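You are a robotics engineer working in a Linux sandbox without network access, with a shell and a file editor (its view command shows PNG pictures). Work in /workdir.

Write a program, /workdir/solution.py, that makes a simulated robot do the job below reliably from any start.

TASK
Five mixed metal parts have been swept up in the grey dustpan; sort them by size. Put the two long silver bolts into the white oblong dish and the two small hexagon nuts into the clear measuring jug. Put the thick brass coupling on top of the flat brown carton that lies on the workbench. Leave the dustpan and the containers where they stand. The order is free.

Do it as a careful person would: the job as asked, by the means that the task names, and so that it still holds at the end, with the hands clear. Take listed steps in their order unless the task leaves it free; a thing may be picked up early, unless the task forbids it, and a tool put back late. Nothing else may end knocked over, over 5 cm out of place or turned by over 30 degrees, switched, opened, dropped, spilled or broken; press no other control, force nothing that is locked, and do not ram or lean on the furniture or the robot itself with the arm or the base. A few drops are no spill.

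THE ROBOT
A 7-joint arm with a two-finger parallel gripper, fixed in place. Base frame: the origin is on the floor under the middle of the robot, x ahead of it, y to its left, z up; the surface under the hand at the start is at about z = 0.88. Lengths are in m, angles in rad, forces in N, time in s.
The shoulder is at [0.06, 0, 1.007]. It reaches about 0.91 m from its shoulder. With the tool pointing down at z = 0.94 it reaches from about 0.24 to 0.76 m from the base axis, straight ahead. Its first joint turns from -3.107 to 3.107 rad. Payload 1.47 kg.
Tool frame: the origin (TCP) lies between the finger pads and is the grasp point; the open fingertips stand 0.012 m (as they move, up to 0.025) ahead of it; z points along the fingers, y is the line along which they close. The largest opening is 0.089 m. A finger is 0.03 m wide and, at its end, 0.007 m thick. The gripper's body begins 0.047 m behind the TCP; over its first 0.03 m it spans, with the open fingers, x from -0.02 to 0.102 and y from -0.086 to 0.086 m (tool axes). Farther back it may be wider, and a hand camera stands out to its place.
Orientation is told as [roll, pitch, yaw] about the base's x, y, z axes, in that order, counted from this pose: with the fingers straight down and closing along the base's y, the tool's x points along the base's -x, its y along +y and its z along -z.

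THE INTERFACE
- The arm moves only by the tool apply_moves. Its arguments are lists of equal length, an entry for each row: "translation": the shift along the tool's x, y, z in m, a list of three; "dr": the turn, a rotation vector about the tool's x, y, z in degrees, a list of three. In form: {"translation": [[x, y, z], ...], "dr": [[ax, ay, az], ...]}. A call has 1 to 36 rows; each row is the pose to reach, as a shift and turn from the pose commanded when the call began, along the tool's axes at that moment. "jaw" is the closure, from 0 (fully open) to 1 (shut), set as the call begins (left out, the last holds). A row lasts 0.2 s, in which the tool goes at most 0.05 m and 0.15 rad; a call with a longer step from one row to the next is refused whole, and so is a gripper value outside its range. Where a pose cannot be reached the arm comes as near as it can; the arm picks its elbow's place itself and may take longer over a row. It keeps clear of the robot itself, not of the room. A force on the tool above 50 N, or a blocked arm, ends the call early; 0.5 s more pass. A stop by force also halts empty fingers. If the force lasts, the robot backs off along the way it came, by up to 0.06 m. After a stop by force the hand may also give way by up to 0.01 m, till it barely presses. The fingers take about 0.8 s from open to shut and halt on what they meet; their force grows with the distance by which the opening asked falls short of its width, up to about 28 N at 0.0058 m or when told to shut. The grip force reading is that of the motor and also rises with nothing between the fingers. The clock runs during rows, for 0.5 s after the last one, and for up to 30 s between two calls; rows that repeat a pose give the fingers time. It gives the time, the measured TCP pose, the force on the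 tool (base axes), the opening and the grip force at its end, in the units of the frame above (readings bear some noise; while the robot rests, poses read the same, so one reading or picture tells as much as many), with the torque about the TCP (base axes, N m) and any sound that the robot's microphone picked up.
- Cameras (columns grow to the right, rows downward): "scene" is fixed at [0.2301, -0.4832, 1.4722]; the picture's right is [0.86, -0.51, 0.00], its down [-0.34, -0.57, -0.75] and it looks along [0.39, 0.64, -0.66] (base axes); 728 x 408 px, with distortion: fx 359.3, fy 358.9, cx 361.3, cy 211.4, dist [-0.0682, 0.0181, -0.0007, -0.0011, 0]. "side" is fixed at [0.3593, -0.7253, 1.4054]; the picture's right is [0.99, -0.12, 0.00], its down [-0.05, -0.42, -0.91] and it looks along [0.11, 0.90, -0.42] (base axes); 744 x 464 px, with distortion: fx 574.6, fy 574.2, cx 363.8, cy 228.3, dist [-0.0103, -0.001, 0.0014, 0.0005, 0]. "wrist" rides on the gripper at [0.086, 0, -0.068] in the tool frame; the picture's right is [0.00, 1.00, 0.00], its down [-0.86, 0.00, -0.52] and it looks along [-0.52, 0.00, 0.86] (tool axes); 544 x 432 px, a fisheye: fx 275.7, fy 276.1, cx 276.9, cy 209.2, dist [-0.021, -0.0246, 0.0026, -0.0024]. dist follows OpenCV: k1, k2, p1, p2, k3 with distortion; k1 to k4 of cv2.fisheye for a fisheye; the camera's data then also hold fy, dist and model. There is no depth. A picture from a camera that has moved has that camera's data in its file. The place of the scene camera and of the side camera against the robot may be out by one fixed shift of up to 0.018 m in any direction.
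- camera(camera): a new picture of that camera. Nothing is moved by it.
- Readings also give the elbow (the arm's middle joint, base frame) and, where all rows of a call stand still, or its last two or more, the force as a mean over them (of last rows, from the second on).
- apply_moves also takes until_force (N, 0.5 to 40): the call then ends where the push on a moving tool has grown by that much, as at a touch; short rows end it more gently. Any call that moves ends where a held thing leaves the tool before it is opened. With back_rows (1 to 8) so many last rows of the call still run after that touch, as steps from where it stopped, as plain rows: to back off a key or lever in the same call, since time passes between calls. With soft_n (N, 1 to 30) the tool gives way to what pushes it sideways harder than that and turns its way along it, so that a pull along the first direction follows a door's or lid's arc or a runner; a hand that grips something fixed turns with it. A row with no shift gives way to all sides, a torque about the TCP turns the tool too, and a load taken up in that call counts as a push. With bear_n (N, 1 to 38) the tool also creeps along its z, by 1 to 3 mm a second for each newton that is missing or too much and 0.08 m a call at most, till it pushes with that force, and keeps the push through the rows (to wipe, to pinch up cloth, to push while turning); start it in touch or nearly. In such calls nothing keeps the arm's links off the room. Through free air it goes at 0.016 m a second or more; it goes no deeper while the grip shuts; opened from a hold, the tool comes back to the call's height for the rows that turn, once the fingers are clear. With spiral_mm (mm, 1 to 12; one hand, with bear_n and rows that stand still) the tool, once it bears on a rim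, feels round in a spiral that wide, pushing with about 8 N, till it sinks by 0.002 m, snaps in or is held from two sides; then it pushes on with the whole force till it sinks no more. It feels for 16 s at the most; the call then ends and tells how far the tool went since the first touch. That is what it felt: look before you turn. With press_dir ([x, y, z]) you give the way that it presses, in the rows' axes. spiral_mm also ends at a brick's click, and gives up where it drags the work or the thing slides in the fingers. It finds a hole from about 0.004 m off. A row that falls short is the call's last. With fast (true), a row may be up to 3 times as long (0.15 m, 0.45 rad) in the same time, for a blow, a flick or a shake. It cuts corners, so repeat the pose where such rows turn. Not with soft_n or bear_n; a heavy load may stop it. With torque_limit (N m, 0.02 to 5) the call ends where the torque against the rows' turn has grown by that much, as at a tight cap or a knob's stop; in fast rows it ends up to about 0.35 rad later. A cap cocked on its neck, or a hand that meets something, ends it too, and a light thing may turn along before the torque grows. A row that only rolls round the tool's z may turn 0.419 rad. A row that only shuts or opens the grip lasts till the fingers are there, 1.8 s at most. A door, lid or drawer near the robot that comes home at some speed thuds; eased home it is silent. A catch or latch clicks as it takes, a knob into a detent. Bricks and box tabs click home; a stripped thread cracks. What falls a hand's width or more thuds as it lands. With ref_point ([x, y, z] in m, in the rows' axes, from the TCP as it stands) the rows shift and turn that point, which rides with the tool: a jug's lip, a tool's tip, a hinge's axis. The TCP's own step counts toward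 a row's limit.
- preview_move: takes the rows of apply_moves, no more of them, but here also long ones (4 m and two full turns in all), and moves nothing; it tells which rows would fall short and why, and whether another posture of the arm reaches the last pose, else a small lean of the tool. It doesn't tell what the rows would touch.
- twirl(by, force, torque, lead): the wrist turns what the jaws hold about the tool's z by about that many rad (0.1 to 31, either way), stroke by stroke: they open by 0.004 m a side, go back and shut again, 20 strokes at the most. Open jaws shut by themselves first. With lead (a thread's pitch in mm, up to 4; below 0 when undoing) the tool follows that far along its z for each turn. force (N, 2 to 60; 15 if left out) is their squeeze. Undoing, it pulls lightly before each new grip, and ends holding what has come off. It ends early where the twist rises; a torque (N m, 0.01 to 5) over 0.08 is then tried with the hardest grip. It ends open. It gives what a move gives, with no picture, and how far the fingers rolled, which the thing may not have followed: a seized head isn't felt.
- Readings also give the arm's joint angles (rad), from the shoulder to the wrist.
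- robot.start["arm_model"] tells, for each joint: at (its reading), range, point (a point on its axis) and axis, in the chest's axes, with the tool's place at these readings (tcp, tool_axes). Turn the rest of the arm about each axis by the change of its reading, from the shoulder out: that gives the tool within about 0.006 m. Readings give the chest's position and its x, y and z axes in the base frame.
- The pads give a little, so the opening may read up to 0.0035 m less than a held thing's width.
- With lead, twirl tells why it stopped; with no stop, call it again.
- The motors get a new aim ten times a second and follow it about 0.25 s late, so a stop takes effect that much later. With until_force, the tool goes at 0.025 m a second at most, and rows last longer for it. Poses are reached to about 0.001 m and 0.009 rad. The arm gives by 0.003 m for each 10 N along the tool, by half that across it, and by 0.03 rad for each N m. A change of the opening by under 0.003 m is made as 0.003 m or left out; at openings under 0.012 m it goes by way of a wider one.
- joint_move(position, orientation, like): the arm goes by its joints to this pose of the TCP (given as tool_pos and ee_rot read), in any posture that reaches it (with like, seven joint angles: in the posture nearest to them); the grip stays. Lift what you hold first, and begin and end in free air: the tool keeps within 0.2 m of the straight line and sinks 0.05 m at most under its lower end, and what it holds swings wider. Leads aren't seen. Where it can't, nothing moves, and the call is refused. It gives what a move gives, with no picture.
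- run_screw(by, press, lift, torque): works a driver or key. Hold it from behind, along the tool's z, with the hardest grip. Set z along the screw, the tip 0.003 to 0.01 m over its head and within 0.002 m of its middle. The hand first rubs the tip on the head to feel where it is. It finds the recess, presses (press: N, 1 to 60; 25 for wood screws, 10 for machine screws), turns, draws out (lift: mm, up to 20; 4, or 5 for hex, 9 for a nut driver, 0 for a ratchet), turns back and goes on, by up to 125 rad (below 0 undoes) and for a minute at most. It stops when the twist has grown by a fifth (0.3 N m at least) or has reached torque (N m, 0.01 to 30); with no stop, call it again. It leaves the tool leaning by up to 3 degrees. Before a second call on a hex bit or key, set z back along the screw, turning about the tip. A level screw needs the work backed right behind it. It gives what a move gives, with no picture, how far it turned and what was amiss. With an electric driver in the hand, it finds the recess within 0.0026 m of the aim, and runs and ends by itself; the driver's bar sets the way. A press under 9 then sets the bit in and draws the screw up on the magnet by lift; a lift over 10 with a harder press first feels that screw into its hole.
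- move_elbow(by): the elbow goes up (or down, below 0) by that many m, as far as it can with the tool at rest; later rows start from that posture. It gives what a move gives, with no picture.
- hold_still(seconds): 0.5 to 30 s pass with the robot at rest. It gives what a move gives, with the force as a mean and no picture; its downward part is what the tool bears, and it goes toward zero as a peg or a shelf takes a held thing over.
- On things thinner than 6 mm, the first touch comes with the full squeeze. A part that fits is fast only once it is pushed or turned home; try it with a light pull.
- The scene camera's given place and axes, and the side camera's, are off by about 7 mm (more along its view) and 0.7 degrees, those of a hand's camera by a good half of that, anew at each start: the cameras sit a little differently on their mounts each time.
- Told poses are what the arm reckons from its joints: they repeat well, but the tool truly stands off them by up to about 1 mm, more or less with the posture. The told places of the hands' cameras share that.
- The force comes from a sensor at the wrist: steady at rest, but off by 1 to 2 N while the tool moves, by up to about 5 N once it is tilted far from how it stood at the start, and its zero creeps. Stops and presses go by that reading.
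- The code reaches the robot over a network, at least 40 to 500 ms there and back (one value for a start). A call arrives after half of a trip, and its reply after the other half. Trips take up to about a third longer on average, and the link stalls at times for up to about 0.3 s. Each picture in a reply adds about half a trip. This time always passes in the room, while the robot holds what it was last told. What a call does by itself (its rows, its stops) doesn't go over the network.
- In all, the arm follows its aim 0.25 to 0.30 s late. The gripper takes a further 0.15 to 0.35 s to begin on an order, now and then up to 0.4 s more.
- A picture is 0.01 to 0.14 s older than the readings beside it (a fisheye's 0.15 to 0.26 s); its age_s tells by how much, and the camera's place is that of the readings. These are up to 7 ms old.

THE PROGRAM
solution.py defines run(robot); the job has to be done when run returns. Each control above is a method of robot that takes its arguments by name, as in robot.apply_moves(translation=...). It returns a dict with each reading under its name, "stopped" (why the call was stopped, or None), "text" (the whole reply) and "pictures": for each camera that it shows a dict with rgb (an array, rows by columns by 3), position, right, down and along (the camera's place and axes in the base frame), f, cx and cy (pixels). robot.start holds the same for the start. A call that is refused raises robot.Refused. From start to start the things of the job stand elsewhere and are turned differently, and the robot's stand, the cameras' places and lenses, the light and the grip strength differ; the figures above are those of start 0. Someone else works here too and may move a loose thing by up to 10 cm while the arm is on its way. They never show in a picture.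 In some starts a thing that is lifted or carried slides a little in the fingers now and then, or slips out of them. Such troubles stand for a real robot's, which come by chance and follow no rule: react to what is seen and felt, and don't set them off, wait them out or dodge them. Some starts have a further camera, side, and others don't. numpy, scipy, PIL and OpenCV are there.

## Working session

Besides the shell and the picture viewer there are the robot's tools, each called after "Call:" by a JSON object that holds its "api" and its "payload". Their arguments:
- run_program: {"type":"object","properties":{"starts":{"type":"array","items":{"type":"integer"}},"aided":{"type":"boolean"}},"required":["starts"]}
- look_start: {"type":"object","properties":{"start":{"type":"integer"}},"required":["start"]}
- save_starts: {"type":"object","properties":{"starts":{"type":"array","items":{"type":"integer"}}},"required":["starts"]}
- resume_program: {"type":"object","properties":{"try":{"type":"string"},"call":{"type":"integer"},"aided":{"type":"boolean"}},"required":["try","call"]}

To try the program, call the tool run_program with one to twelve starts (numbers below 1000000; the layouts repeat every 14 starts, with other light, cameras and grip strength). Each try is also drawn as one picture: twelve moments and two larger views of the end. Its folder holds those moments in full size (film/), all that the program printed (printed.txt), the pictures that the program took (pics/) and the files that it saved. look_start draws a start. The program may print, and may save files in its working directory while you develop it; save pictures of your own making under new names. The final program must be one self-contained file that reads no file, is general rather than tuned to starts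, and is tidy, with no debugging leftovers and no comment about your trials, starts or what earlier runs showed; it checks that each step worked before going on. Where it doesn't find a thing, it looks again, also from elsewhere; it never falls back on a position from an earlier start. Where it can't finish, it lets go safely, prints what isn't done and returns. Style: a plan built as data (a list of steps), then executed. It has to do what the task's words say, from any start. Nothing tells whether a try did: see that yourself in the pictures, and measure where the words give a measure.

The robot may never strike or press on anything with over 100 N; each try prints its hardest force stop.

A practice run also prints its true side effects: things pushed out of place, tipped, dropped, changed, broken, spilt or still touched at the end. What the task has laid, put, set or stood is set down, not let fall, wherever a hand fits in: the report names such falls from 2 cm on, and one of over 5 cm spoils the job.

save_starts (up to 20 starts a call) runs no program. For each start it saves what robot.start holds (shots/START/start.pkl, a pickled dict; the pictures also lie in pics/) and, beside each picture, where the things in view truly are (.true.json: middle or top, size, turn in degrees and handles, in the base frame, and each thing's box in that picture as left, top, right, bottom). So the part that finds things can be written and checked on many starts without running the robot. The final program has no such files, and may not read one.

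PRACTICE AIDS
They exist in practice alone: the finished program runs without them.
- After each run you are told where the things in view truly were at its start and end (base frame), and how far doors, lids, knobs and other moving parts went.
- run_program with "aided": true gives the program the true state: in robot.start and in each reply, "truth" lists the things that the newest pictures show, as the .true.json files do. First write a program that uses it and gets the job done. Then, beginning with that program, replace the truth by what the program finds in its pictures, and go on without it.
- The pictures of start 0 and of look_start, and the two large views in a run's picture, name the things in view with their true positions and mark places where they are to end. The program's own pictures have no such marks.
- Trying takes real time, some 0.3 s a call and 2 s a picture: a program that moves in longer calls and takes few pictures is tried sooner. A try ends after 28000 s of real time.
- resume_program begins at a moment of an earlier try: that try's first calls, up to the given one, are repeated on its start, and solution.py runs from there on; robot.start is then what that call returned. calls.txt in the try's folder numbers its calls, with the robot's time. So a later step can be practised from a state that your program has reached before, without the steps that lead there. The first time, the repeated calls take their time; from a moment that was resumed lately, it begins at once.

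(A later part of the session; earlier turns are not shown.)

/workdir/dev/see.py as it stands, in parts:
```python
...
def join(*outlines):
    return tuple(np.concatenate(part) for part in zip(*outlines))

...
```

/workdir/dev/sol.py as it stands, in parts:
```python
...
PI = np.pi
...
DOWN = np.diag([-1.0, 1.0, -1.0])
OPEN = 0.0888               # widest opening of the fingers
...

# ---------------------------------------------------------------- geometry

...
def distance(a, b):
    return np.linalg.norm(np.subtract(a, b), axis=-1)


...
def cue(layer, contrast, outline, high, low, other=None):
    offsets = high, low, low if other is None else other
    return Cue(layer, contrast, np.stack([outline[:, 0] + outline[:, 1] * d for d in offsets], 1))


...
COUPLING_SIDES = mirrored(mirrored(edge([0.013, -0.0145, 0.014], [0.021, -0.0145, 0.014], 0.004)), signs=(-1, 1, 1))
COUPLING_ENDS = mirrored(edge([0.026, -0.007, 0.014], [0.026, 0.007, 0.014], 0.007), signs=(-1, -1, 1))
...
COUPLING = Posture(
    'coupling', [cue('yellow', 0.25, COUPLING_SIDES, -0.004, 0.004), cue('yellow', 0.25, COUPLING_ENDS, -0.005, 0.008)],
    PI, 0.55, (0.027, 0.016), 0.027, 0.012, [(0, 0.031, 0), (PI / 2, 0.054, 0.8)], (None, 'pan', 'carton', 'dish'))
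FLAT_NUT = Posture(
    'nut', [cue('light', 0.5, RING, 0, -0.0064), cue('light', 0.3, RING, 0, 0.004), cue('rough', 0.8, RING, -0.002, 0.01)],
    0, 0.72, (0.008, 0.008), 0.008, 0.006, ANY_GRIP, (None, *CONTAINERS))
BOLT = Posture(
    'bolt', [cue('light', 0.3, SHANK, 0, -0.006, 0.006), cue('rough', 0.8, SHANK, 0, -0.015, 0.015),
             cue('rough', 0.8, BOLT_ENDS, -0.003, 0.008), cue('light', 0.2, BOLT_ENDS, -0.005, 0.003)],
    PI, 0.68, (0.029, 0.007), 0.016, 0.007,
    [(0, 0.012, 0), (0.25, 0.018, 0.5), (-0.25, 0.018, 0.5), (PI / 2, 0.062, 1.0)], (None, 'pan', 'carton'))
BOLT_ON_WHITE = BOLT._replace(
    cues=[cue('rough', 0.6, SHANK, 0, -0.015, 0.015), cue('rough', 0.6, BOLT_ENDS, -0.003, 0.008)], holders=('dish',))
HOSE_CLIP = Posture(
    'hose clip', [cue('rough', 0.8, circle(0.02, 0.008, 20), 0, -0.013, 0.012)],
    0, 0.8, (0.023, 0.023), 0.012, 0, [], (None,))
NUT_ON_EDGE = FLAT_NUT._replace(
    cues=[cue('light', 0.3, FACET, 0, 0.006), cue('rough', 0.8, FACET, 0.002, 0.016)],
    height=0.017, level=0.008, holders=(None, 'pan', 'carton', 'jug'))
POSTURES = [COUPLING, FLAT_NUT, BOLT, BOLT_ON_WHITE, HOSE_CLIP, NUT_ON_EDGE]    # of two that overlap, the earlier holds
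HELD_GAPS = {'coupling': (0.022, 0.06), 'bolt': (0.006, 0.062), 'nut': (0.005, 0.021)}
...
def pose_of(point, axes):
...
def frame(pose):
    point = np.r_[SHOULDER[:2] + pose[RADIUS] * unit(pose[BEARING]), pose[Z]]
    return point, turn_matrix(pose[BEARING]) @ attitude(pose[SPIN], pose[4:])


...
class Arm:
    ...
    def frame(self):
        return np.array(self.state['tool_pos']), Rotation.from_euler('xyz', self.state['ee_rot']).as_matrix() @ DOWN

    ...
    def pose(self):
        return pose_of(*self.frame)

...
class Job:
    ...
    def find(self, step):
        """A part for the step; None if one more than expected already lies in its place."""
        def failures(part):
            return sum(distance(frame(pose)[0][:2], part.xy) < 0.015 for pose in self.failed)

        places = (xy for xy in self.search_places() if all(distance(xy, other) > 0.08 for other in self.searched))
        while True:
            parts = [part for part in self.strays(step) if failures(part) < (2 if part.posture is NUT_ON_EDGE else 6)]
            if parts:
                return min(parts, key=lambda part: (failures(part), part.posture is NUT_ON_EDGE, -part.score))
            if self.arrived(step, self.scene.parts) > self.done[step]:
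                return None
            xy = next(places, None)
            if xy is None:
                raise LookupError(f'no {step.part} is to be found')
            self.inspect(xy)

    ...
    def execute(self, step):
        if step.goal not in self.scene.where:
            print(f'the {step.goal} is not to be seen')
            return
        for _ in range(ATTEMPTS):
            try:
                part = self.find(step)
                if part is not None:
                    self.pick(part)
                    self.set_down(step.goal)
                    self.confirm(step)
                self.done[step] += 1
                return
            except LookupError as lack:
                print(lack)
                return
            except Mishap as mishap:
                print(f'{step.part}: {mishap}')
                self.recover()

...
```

```bash
cd /workdir && cat dev/util.py dev/ev.py dev/t10.py dev/t11.py; cat dev/aided.py | head -80
```

```text
import json,cv2,numpy as np,pickle,glob
from scipy.spatial.transform import Rotation as Rot
R0=np.diag([-1.,1,-1])
def load(path):
    p=json.load(open(path.replace('.png','.json')))
    p={k:(np.array(v) if isinstance(v,list) else v) for k,v in p.items()}
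    p['rgb']=cv2.imread(path)[:,:,::-1].copy(); return p
def project(p,P):
    P=np.asarray(P,float); d=P-p['position']
    x,y,z=d@p['right'],d@p['down'],d@p['along']; k=p['dist']
    if p['model']=='fisheye':
        r=np.hypot(x,y)+1e-12; t=np.arctan2(r,z); t2=t*t
        s=t*(1+t2*(k[0]+t2*(k[1]+t2*(k[2]+t2*k[3]))))/r
        u,v=x*s,y*s
    else:
        x,y=x/z,y/z; r2=x*x+y*y; s=1+r2*(k[0]+r2*(k[1]+r2*k[4]))
        u=x*s+2*k[2]*x*y+k[3]*(r2+2*x*x); v=y*s+k[2]*(r2+2*y*y)+2*k[3]*x*y
    return np.stack([p['f']*u+p['cx'],p['fy']*v+p['cy']],-1)
def plane(p,o,a,b,ra,rb,res):
    A,B=np.meshgrid(np.arange(ra[0],ra[1],res),np.arange(rb[0],rb[1],res))
    uv=project(p,np.array(o)+A[...,None]*np.array(a)+B[...,None]*np.array(b)).astype('f4')
    return cv2.remap(p['rgb'][:,:,::-1],uv[...,0],uv[...,1],cv2.INTER_CUBIC)
def grid(im,ra,rb,res,step=0.02):
    o=im.copy()
    for a in np.arange(np.ceil(ra[0]/step)*step,ra[1],step):
        x=int(round((a-ra[0])/res)); cv2.line(o,(x,0),(x,o.shape[0]),(0,255,255),1); cv2.putText(im,f'{a*100:.0f}',(x+2,12),0,.4,(0,0,255))
    for b in np.arange(np.ceil(rb[0]/step)*step,rb[1],step):
        y=int(round((b-rb[0])/res)); cv2.line(o,(0,y),(o.shape[1],y),(0,255,255),1); cv2.putText(im,f'{b*100:.0f}',(2,y-2),0,.4,(0,0,255))
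    return cv2.addWeighted(im,.75,o,.25,0)
def rays(p,uv):
    uv=np.array(uv,float).reshape(-1,1,2); K=np.array([[p['f'],0,p['cx']],[0,p['fy'],p['cy']],[0,0,1]])
    n=(cv2.fisheye.undistortPoints(uv,K,p['dist']) if p['model']=='fisheye' else cv2.undistortPoints(uv,K,p['dist'])).reshape(-1,2)
    return n[:,:1]*p['right']+n[:,1:]*p['down']+p['along']
def back(p,uv,z):
    d=rays(p,uv); return p['position']+d*((z-p['position'][2])/d[:,2])[:,None]
def loadlog(run):
    log,T=pickle.load(open(f'{run}/log.pkl','rb'))
    for l in log:
        if l['pic']['rgb'].ndim<3: l['pic']['rgb']=cv2.imdecode(l['pic']['rgb'],1)
        l['run']=run
    return log,T
def sheet(ims,n,f):
    while len(ims)%n: ims.append(np.zeros_like(ims[0]))
    cv2.imwrite(f,np.vstack([np.hstack(ims[i:i+n]) for i in range(0,len(ims),n)]))
from util import loadlog,glob,Rot,R0,sheet,pickle
from sol import *
NAMES={'dish':'soaking dish','jug':'measuring jug','carton':'water panel carton','pan':'dustpan','coupling':'brass coupling','bolt':'bolt','nut':'nut'}
def view(l,mount=None): return View(l['pic'],np.array(l['pos']),Rot.from_euler('xyz',l['rot']).as_matrix()@R0,hand_boxes(l['gap']),np.zeros(6) if mount is None else mount)
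def true(T,k):
    t=T[NAMES[k]]; y=np.radians(t['yaw']); return np.array(t['centre'][:2])+{'jug':-.015,'pan':.064}.get(k,0)*unit(y),y
# single-view sightings against truth
from ev import *
from util import plane
import time,sys
M=pickle.load(open('mounts.pkl','rb')); rows=[]
for run,m in list(M.items())[int(sys.argv[1])::2]:
    log,_=loadlog(run); T={}
    for n,l in enumerate(log):
        T.update({t['name']:t for t in l['truth']})
        if l['tag'] not in('pan','search','close','lost') and 'after' not in l['tag']: continue
        if run[10]!='8' and l['tag'] in('pan','close') and n>10: continue
        sc=Scene(); sc.mount[:]=m; sc.where={k:Find(*true(T,k),1) for k in CONTAINERS}
        v=view(l,m); tool=Rot.from_euler('xyz',l['rot']).as_matrix()@R0; c=(l['pos']+tool[:,2]*(l['pos'][2]-.885)/-tool[2,2])[:2]; span=.06 if l['tag']=='close' else .15
        ps=sc.sightings(v,c,span); used=set()
        for t in l['truth']:
            k={'brass coupling':'coupling'}.get(t['name'],t['name'])
            if k not in('coupling','bolt','nut','hose clip') or t['centre'][2]<.87: continue
            g=[p for p in ps if p.posture.kind==k and distance(p.xy,t['centre'][:2])<.012]; used|={id(p) for p in g}
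            if distance(t['centre'][:2],c)<span-.02 and np.isfinite(v.level('light',t['centre'],t['centre'][2],10,.002)).all():
                rows.append((k,1,g[0].score if g else 0,run,n,l['tag'],t['centre'],(sc.near(np.array(t['centre'][:2]),0)+[None])[0]))
        rows+=[(p.posture.kind+'E'*(p.posture is NUT_ON_EDGE),0,p.score,run,n,l['tag'],mark_of(p),p.holder) for p in ps if id(p) not in used]
pickle.dump(rows,open(f'rows{sys.argv[1]}.pkl','wb'))
from ev import *
from util import plane
rows=sum((pickle.load(open(f'rows{i}.pkl','rb')) for i in (0,1)),[]); ims=[]; L={}
for key in sorted({(r[0],r[1]) for r in rows}):
    R=sorted([r for r in rows if r[:2]==key],key=lambda r:r[2]*(1 if key[1] else -1))
    for h in {r[7] for r in R}: print(key,h,sum(r[7]==h for r in R),np.round(np.percentile([r[2] for r in R if r[7]==h],[0,10,25,50,90,100]),2))
    for r in (R*12)[:12]:
        if r[3] not in L: L[r[3]]=loadlog(r[3])[0]
        im=plane(L[r[3]][r[4]]['pic'],r[6],[1,0,0],[0,-1,0],(-.05,.05),(-.05,.05),.0007)[:140,:140].copy(); cv2.putText(im,f'{key[0][:5]}{key[1]} {r[2]:.2f} {r[5][:7]}',(1,12),0,.38,(0,255,255)); ims.append(im)
sheet(ims,12,'a.png')
import numpy as np, time, pickle, cv2
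from scipy.spatial.transform import Rotation as Rot
R0=np.diag([-1.,1,-1]); SH=np.array([.06,0]); MODE='job'
import builtins
LOG=open('log.txt','w')
def print(*a): builtins.print(*a,file=LOG,flush=True)
def unit(a): return np.array([np.cos(a),np.sin(a)])
def az(p): return np.arctan2(p[1]-SH[1],p[0]-SH[0])
def orient(p,yaw,lean): 
    a=az(p); return Rot.from_rotvec(lean*np.array([np.sin(a),-np.cos(a),0])).as_matrix()@Rot.from_euler('z',yaw).as_matrix()@R0
def Rof(r): return Rot.from_euler('xyz',r['ee_rot']).as_matrix()@R0
def reach(p,lean):
    r=np.linalg.norm(p[:2]-SH)-.247*np.sin(lean)-.076*np.cos(lean); z=p[2]+.247*np.cos(lean)-.076*np.sin(lean)-1.007
    return np.hypot(r,z)<.625
def stand(p,yaw,back):
    for lean in np.radians(np.arange(0,50,3)):
        q=p-back*orient(p,yaw,lean)[:,2]
        if reach(q,lean): break
    return q,yaw,lean
def run(robot):
    S={'r':robot.start}; T={}; log=[]; P={}; rng=np.random.default_rng(int(abs(robot.start['tool_pos'][0])*1e4))
    def upd(r):
        for t in r['truth']:
            if t['name'] not in('bolt','nut'):
                if t['name'] in T and t['name']!='brass coupling' and np.linalg.norm(np.subtract(T[t['name']]['centre'],t['centre']))>.004: print('EVENT moved',t['name'],T[t['name']]['centre'],t['centre'],T[t['name']].get('yaw'),t.get('yaw'),S['r']['time'])
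                T[t['name']]=t
    upd(robot.start)
    def show(tag,p):
        r=S['r']; print(tag,np.round(p,3),'->',r['tool_pos'],(r['stopped'] or '')[:48],r['contact_force'],r['finger_gap'],r['joint angles'],r['time'])
    def jm(p,yaw,lean=0):
        S['r']=robot.joint_move(position=list(p),orientation=Rot.from_matrix(orient(p,yaw,lean)@R0.T).as_euler('xyz').tolist(),like=[az(p),-.4,0,1.7,0,1.4,np.pi-(yaw-az(p))%(2*np.pi)])
        show('jm',p)
    class Slip(Exception): pass
    def go(p,yaw,lean=0,step=0.04,**k):
        p=np.array(p,float); r=S['r']; p0=np.array(r['tool_pos']); Rc=Rof(r)
        l0=np.arcsin(Rc[:2,2]@unit(az(p0))); M=orient(p0,0,l0).T@Rc; y0=-np.arctan2(M[1,0],M[0,0])
        a=np.r_[p0,(y0-az(p0))%(2*np.pi),l0]; b=np.r_[p,(yaw-az(p))%(2*np.pi),lean]
        d=b-a; n=int(max(2,np.ceil(np.linalg.norm(d[:3])/step),np.ceil(np.hypot(abs(d[3])+1.3*abs(az(p)-az(p0)),d[4])/.13)))
        if n>36:
            m=(a+b)/2; go(m[:3],az(m)+m[3],m[4],step,**k); return go(p,yaw,lean,step,**k)
        tr=[];dr=[]
        for i in range(1,n+1):
            m=a+d*i/n; x=m[:3]
            tr.append((Rc.T@(x-p0)).tolist()); dr.append(Rot.from_matrix(Rc.T@orient(x,az(x)+m[3],m[4])).as_rotvec(degrees=True).tolist())
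        S['r']=r=robot.apply_moves(translation=tr,dr=dr,**k); show('go',p)
        if r['stopped'] and 'left the tool' in r['stopped']: print('EVENT slip',S.get('held'),r['tool_pos'],r['time'],r['text'][-200:].split('\n')[-1]); raise Slip
        return r
    def jaw(gap):
        S['r']=robot.apply_moves(translation=[[0,0,0]],dr=[[0,0,0]],jaw=1-gap/.0888); show('jaw',[gap])
    def snap(tag,cam='wrist'):
        r=robot.camera(camera=cam); upd(r); pic=dict(r['pictures'][cam]); pic['rgb']=cv2.imencode('.png',pic['rgb'])[1]
        log.append(dict(tag=tag,pic=pic,truth=r['truth'],pos=S['r']['tool_pos'],rot=S['r']['ee_rot'],gap=S['r']['finger_gap'])); return r['truth']
    def pol(r,a,z): return np.r_[SH+r*unit(a),z]
    def best(p,yaw): return yaw if np.cos(yaw-az(p))<0 else yaw+np.pi
    def panview(flip=0):
        d=T['dustpan']; c=np.array(d['centre'][:2])+.06*unit(np.radians(d['yaw'])); yaw=best(c,np.radians(d['yaw']))+flip*np.pi
        if abs((yaw-az(c)+np.pi)%(2*np.pi)-np.pi)<.4: yaw+=np.pi/2
        go(*stand(np.r_[c,.885],yaw,.22),jaw=0); return c,snap('pan')
    def step(name,dest,lost):
            if lost is None: c,tr=panview()
            else:
                c=lost; go(*stand(np.r_[c,.885],az(c)+np.pi,.24),jaw=0); tr=snap('search')
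            t=min([t for t in tr if t['name']==name],key=lambda t:np.linalg.norm(np.array(t['centre'][:2])-c))
            for _ in range(3):
                p=np.array(t['centre'][:2]); yaw=best(p,np.radians(t['yaw'])); z=t['centre'][2]-{'nut':.888,'bolt':.892}.get(name,.898)
                go(np.r_[p+.03*unit(yaw),.99+z],yaw,jaw=1-{'nut':.034,'bolt':.032}.get(name,.05)/.0888); tr=snap('close')
                t=min([t for t in tr if t['name']==name],key=lambda t:np.linalg.norm(np.array(t['centre'][:2])-p))
                if np.linalg.norm(t['centre'][:2]-p)<.003: break
                print('EVENT part moved',name,p,t['centre'],t['yaw'],S['r']['time'])
            print('pick',t)
            go(np.r_[p,.945+z],yaw); tr=snap('over'); t2=min([t for t in tr if t['name']==name] or [t],key=lambda t:np.linalg.norm(np.array(t['centre'][:2])-p))
            if np.linalg.norm(t2['centre'][:2]-p)>.003: print('EVENT part moved late',name,p,t2['centre'],t2['yaw'],S['r']['time']); raise Slip
            go(np.r_[p,.925+z],yaw)
            go(np.r_[p,.910+z],yaw,step=.003,until_force=3)
            jaw(0); S['held']=name
            if S['r']['finger_gap']<.005: print('EVENT miss',name,p,S['r']['time']); raise Slip
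            go(np.r_[p,1.08],yaw,step=.03)
            if MODE!='job':
                c=S['drops'].pop(); yaw=az(c)+rng.uniform(1,5); q=stand(np.r_[c,1.08],yaw,0); go(*q); jaw(.05); 
                go(*stand(np.r_[c,.885],az(c)+np.pi,.24),jaw=0); tr=snap('search')
```

```bash
cd /workdir/dev && python - <<'E'
s=open('sol.py').read()
def rep(a,b):
    global s
    assert s.count(a)==1,(s.count(a),a)
    s=s.replace(a,b)
rep("""    'coupling', [cue('yellow', 0.25, COUPLING_SIDES, -0.004, 0.004), cue('yellow', 0.25, COUPLING_ENDS, -0.005, 0.008)],
    PI, 0.55, (0.027, 0.016), 0.027, 0.012, [(0, 0.031, 0), (PI / 2, 0.054, 0.8)], (None, 'pan', 'carton', 'dish'))
""","""    'coupling', [cue('warm', 0.4, COUPLING_SIDES, -0.004, 0.004), cue('warm', 0.4, COUPLING_ENDS, -0.005, 0.008)],
    PI, 0.62, (0.027, 0.016), 0.027, 0.012, [(0, 0.031, 0), (PI / 2, 0.054, 0.8)], (None, 'pan', 'dish'))
COUPLING_ON_BROWN = COUPLING._replace(
    cues=[c._replace(layer='yellow', contrast=0.25) for c in COUPLING.cues], sure=0.5, holders=('carton',))
""")
rep("PI, 0.68, (0.029, 0.007)","PI, 0.66, (0.029, 0.007)")
rep("-0.003, 0.008)], holders=('dish',))","-0.003, 0.008)], sure=0.85, holders=('dish',))")
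rep("    height=0.017, level=0.008,","    sure=0.8, height=0.017, level=0.008,")
rep("POSTURES = [COUPLING, FLAT_NUT, BOLT, BOLT_ON_WHITE, HOSE_CLIP, NUT_ON_EDGE]    # of two that overlap, the earlier holds",
"# Of two matches that overlap, the one listed earlier holds.\nPOSTURES = [COUPLING, COUPLING_ON_BROWN, FLAT_NUT, BOLT, BOLT_ON_WHITE, HOSE_CLIP, NUT_ON_EDGE]")
rep('''# ---------------------------------------------------------------- geometry''','''class Missing(Exception):
    """A thing is not to be found from anywhere."""


# ---------------------------------------------------------------- geometry''')
rep("raise LookupError(","raise Missing(")
rep("except LookupError as lack","except Missing as lack")
open('sol.py','w').write(s)
E
cat > harness.py <<'E'


# ================= DEV HARNESS
import pickle, time as _time, builtins, traceback, sys as _sys
_run = run
_LOG = open('log.txt', 'w')
def _p(*a): builtins.print(*a, file=_LOG, flush=True)
def print(*a): builtins.print(*a); _p('PRINT', *a)
SLIPS = 0       # chance of an artificial slip per pick
class Proxy:
    def __init__(s, robot):
        s.r = robot; s.Refused = robot.Refused; s.log = []; s.n = 0; s.T = {}
        s.truth = robot.start.get('truth'); s.start = {k: v for k, v in robot.start.items() if k != 'truth'}; s.last = s.start
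        s.rng = np.random.default_rng(int(abs(robot.start['tool_pos'][0]) * 1e4) + SEED); s.doom = None; s.slips = 0
    def who(s):
        f = _sys._getframe(2); names = []
        while f:
            if f.f_code.co_name in Job.__dict__: names.append(f.f_code.co_name)
            f = f.f_back
        return '<'.join(names[:3])
    def call(s, name, **k):
        s.n += 1
        r = getattr(s.r, name)(**k); tr = r.get('truth'); r = {a: b for a, b in r.items() if a != 'truth'}
        if name == 'camera':
            pic = dict(r['pictures'][k['camera']]); pic['rgb'] = cv2.imencode('.png', pic['rgb'])[1]
            s.log.append(dict(tag=s.who(), pic=pic, truth=tr, pos=s.last['tool_pos'], rot=s.last['ee_rot'], gap=s.last['finger_gap'], n=s.n))
            if tr is not None: s.truth = tr; s.T.update({t['name']: t for t in tr})
            _p(s.n, 'PIC', len(s.log) - 1, s.who())
        else:
            s.last = r
            _p(s.n, name[:5], s.who(), len(k.get('translation', [])), {a: round(b, 2) for a, b in k.items() if a in ('jaw', 'until_force')}, r['tool_pos'], np.round(pose_of(np.array(r['tool_pos']), Rotation.from_euler('xyz', r['ee_rot']).as_matrix() @ DOWN)[3:], 2), (r['stopped'] or '')[:60], r['contact_force'], r['finger_gap'], r['time'])
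        return r
    def apply_moves(s, **k):
        if k.get('jaw') == 1 and s.slips < 3 and s.rng.random() < SLIPS: s.doom = int(s.rng.integers(2, 14))
        elif 'jaw' in k: s.doom = None
        elif s.doom is not None and 'until_force' not in k:
            if len(k['translation']) > s.doom:
                r = s.call('apply_moves', translation=k['translation'][:s.doom], dr=k['dr'][:s.doom]); gap = r['finger_gap']
                s.doom = None; s.slips += 1
                if r['stopped']: return r
                s.call('apply_moves', translation=[[0, 0, 0]], dr=[[0, 0, 0]], jaw=max(0, 1 - (gap + .012) / OPEN))
                r = s.call('apply_moves', translation=[[0, 0, 0]], dr=[[0, 0, 0]], jaw=1); r['stopped'] = 'the held thing left the tool'; _p('FAKE SLIP')
                return r
            s.doom = max(1, s.doom - len(k['translation']))
        return s.call('apply_moves', **k)
    def __getattr__(s, name): return lambda **k: s.call(name, **k)
SEED = 0
def _show(p, px):
    t = [t for t in (px.truth or []) if t['name'].split()[-1] == p.posture.kind.split()[-1]]
    e = min((distance(q['centre'][:2], p.xy) for q in t), default=0)
    return f"{p.posture.kind}{'E' * (p.posture is NUT_ON_EDGE)}@{p.holder}{np.round(p.xy, 3)} y{p.yaw:.2f} s{p.score:.2f} e{e * 1000:.0f}"
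def run(robot):
    px = Proxy(robot); G = globals(); S = {}
    def wrap(owner, name, after):
        f = G[name] if owner is None else getattr(owner, name)
        def g(*a, **k):
            t = _time.process_time(); r = f(*a, **k); after(a, r, _time.process_time() - t); return r
        G.__setitem__(name, g) if owner is None else setattr(owner, name, g)
    def stock(a, r, t): S['mount'] = a[0].mount; _p('STOCK', f'{t:.1f}s', '; '.join(_show(p, px) for p in a[0].parts))
    wrap(Scene, 'take_stock', stock)
    wrap(Scene, 'sightings', lambda a, r, t: _p('  seen', '; '.join(_show(p, px) for p in r)))
    wrap(Scene, 'adopt', lambda a, r, t: _p('  adopt', a[1], r, [(np.round(f.xy, 3).tolist(), round(float(f.yaw), 2), round(float(f.score), 2)) for f in a[2]]))
    wrap(Scene, 'calibrate', lambda a, r, t: _p('CAL', np.round(a[0].mount, 4)))
    wrap(None, 'plan_grasp', lambda a, r, t: _p('GRASP', f'{t:.1f}s', _show(a[0], px), np.round(frame(r.pose)[0], 4), np.round(r.pose[3:], 2), round(r.gap, 3)))
    wrap(None, 'plan_release', lambda a, r, t: _p('RELEASE', f'{t:.1f}s', a[0], np.round(frame(r[0])[0], 4), np.round(r[0][3:], 2), round(r[1], 3)))
    try: _run(px)
    except Exception: print(traceback.format_exc())
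    builtins.print('calls', px.n, 'pics', len(px.log), 'time', px.last['time'], 'fake', px.slips)
    pickle.dump((px.log, px.T), open('log.pkl', 'wb')); pickle.dump(S, open('S.pkl', 'wb'))
E
cat > mk.sh <<'E'
#!/bin/bash
# mk.sh [slip chance] [seed]
cd /workdir/dev; cat sol.py harness.py | sed "s/^SLIPS = 0 /SLIPS = ${1:-0} /; s/^SEED = 0/SEED = ${2:-0}/" > ../solution.py; python -c "import ast;ast.parse(open('../solution.py').read())"
E
chmod +x mk.sh; ./mk.sh; ls /workdir /workdir/runs
```

```text
/workdir:
dev
pics
runs
shots
solution.py
start0

/workdir/runs:
002_start0
003_start0
003_start3
004_start0
005_start0
006_start1
006_start2
006_start3
006_start4
006_start5
006_start6
007_start10
007_start11
007_start12
007_start13
007_start14
007_start7
007_start8
007_start9
008_start21
008_start23
008_start25
008_start30
008_start31
```

Call:
{"api": "run_program", "payload": {"starts": [0], "aided": true}}

```text
start 0: the program ran to its end; ended at 439 s after 154 calls; force stops 0; side effects: none; picture: runs/009_start0/film.png
truly, at the start (base frame, m): bolt middle [0.431, 0.12, 0.892], turned -90.0 degrees; soaking dish middle [0.672, 0.144, 0.922], turned -133.0 degrees; bolt middle [0.311, 0.12, 0.892], turned -90.0 degrees; nut middle [0.391, 0.07, 0.888], turned -90.0 degrees; measuring jug middle [0.571, -0.218, 0.952], turned -78.0 degrees; nut middle [0.361, 0.14, 0.888], turned -90.0 degrees; brass coupling middle [0.341, 0.07, 0.898], turned -90.0 degrees; water panel carton middle [0.502, 0.53, 0.905], turned 0.0 degrees; hose clip middle [0.271, -0.13, 0.886], turned -90.0 degrees; dustpan middle [0.371, 0.158, 0.912], turned -90.0 degrees
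truly, at the end (base frame, m): bolt middle [0.694, 0.149, 0.889], turned -130.0 degrees; soaking dish middle [0.672, 0.144, 0.922], turned -133.0 degrees; bolt middle [0.613, 0.101, 0.893], turned -43.0 degrees; nut middle [0.542, -0.187, 0.892], turned -159.0 degrees; measuring jug middle [0.571, -0.218, 0.952], turned -78.0 degrees; nut middle [0.579, -0.209, 0.888], turned -145.0 degrees; brass coupling middle [0.414, 0.474, 0.944], turned -90.0 degrees; water panel carton middle [0.502, 0.53, 0.905], turned 0.0 degrees; dustpan middle [0.373, 0.158, 0.912], turned -89.0 degrees; hose clip middle [0.271, -0.13, 0.886], turned -90.0 degrees
truly, parts that move: humidity dial turns from 0 (shut) to 270 (open) degrees: 0 at the start, 0 to 0 on the way, 0 at the end; power switch turns from 0 (shut) to 70 (open) degrees: 0 at the start, 0 to 0 on the way, 0 at the end; blower switch turns from 0 (shut) to 70 (open) degrees: 0 at the start, 0 to 0 on the way, 0 at the end; water valve lever turns from 0 (shut) to 90 (open) degrees: 0 at the start, 0 to 0 on the way, 0 at the end; carton flap turns from 0 (shut) to 170 (open) degrees: -0 at the start, -0 to -0 on the way, -0 at the end
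bolt: the part slipped from the fingers
bolt: the fingers met something beside the bolt
nut: the part slipped from the fingers
all five parts are sorted
calls 154 pics 45 time 439.2 fake 0
```

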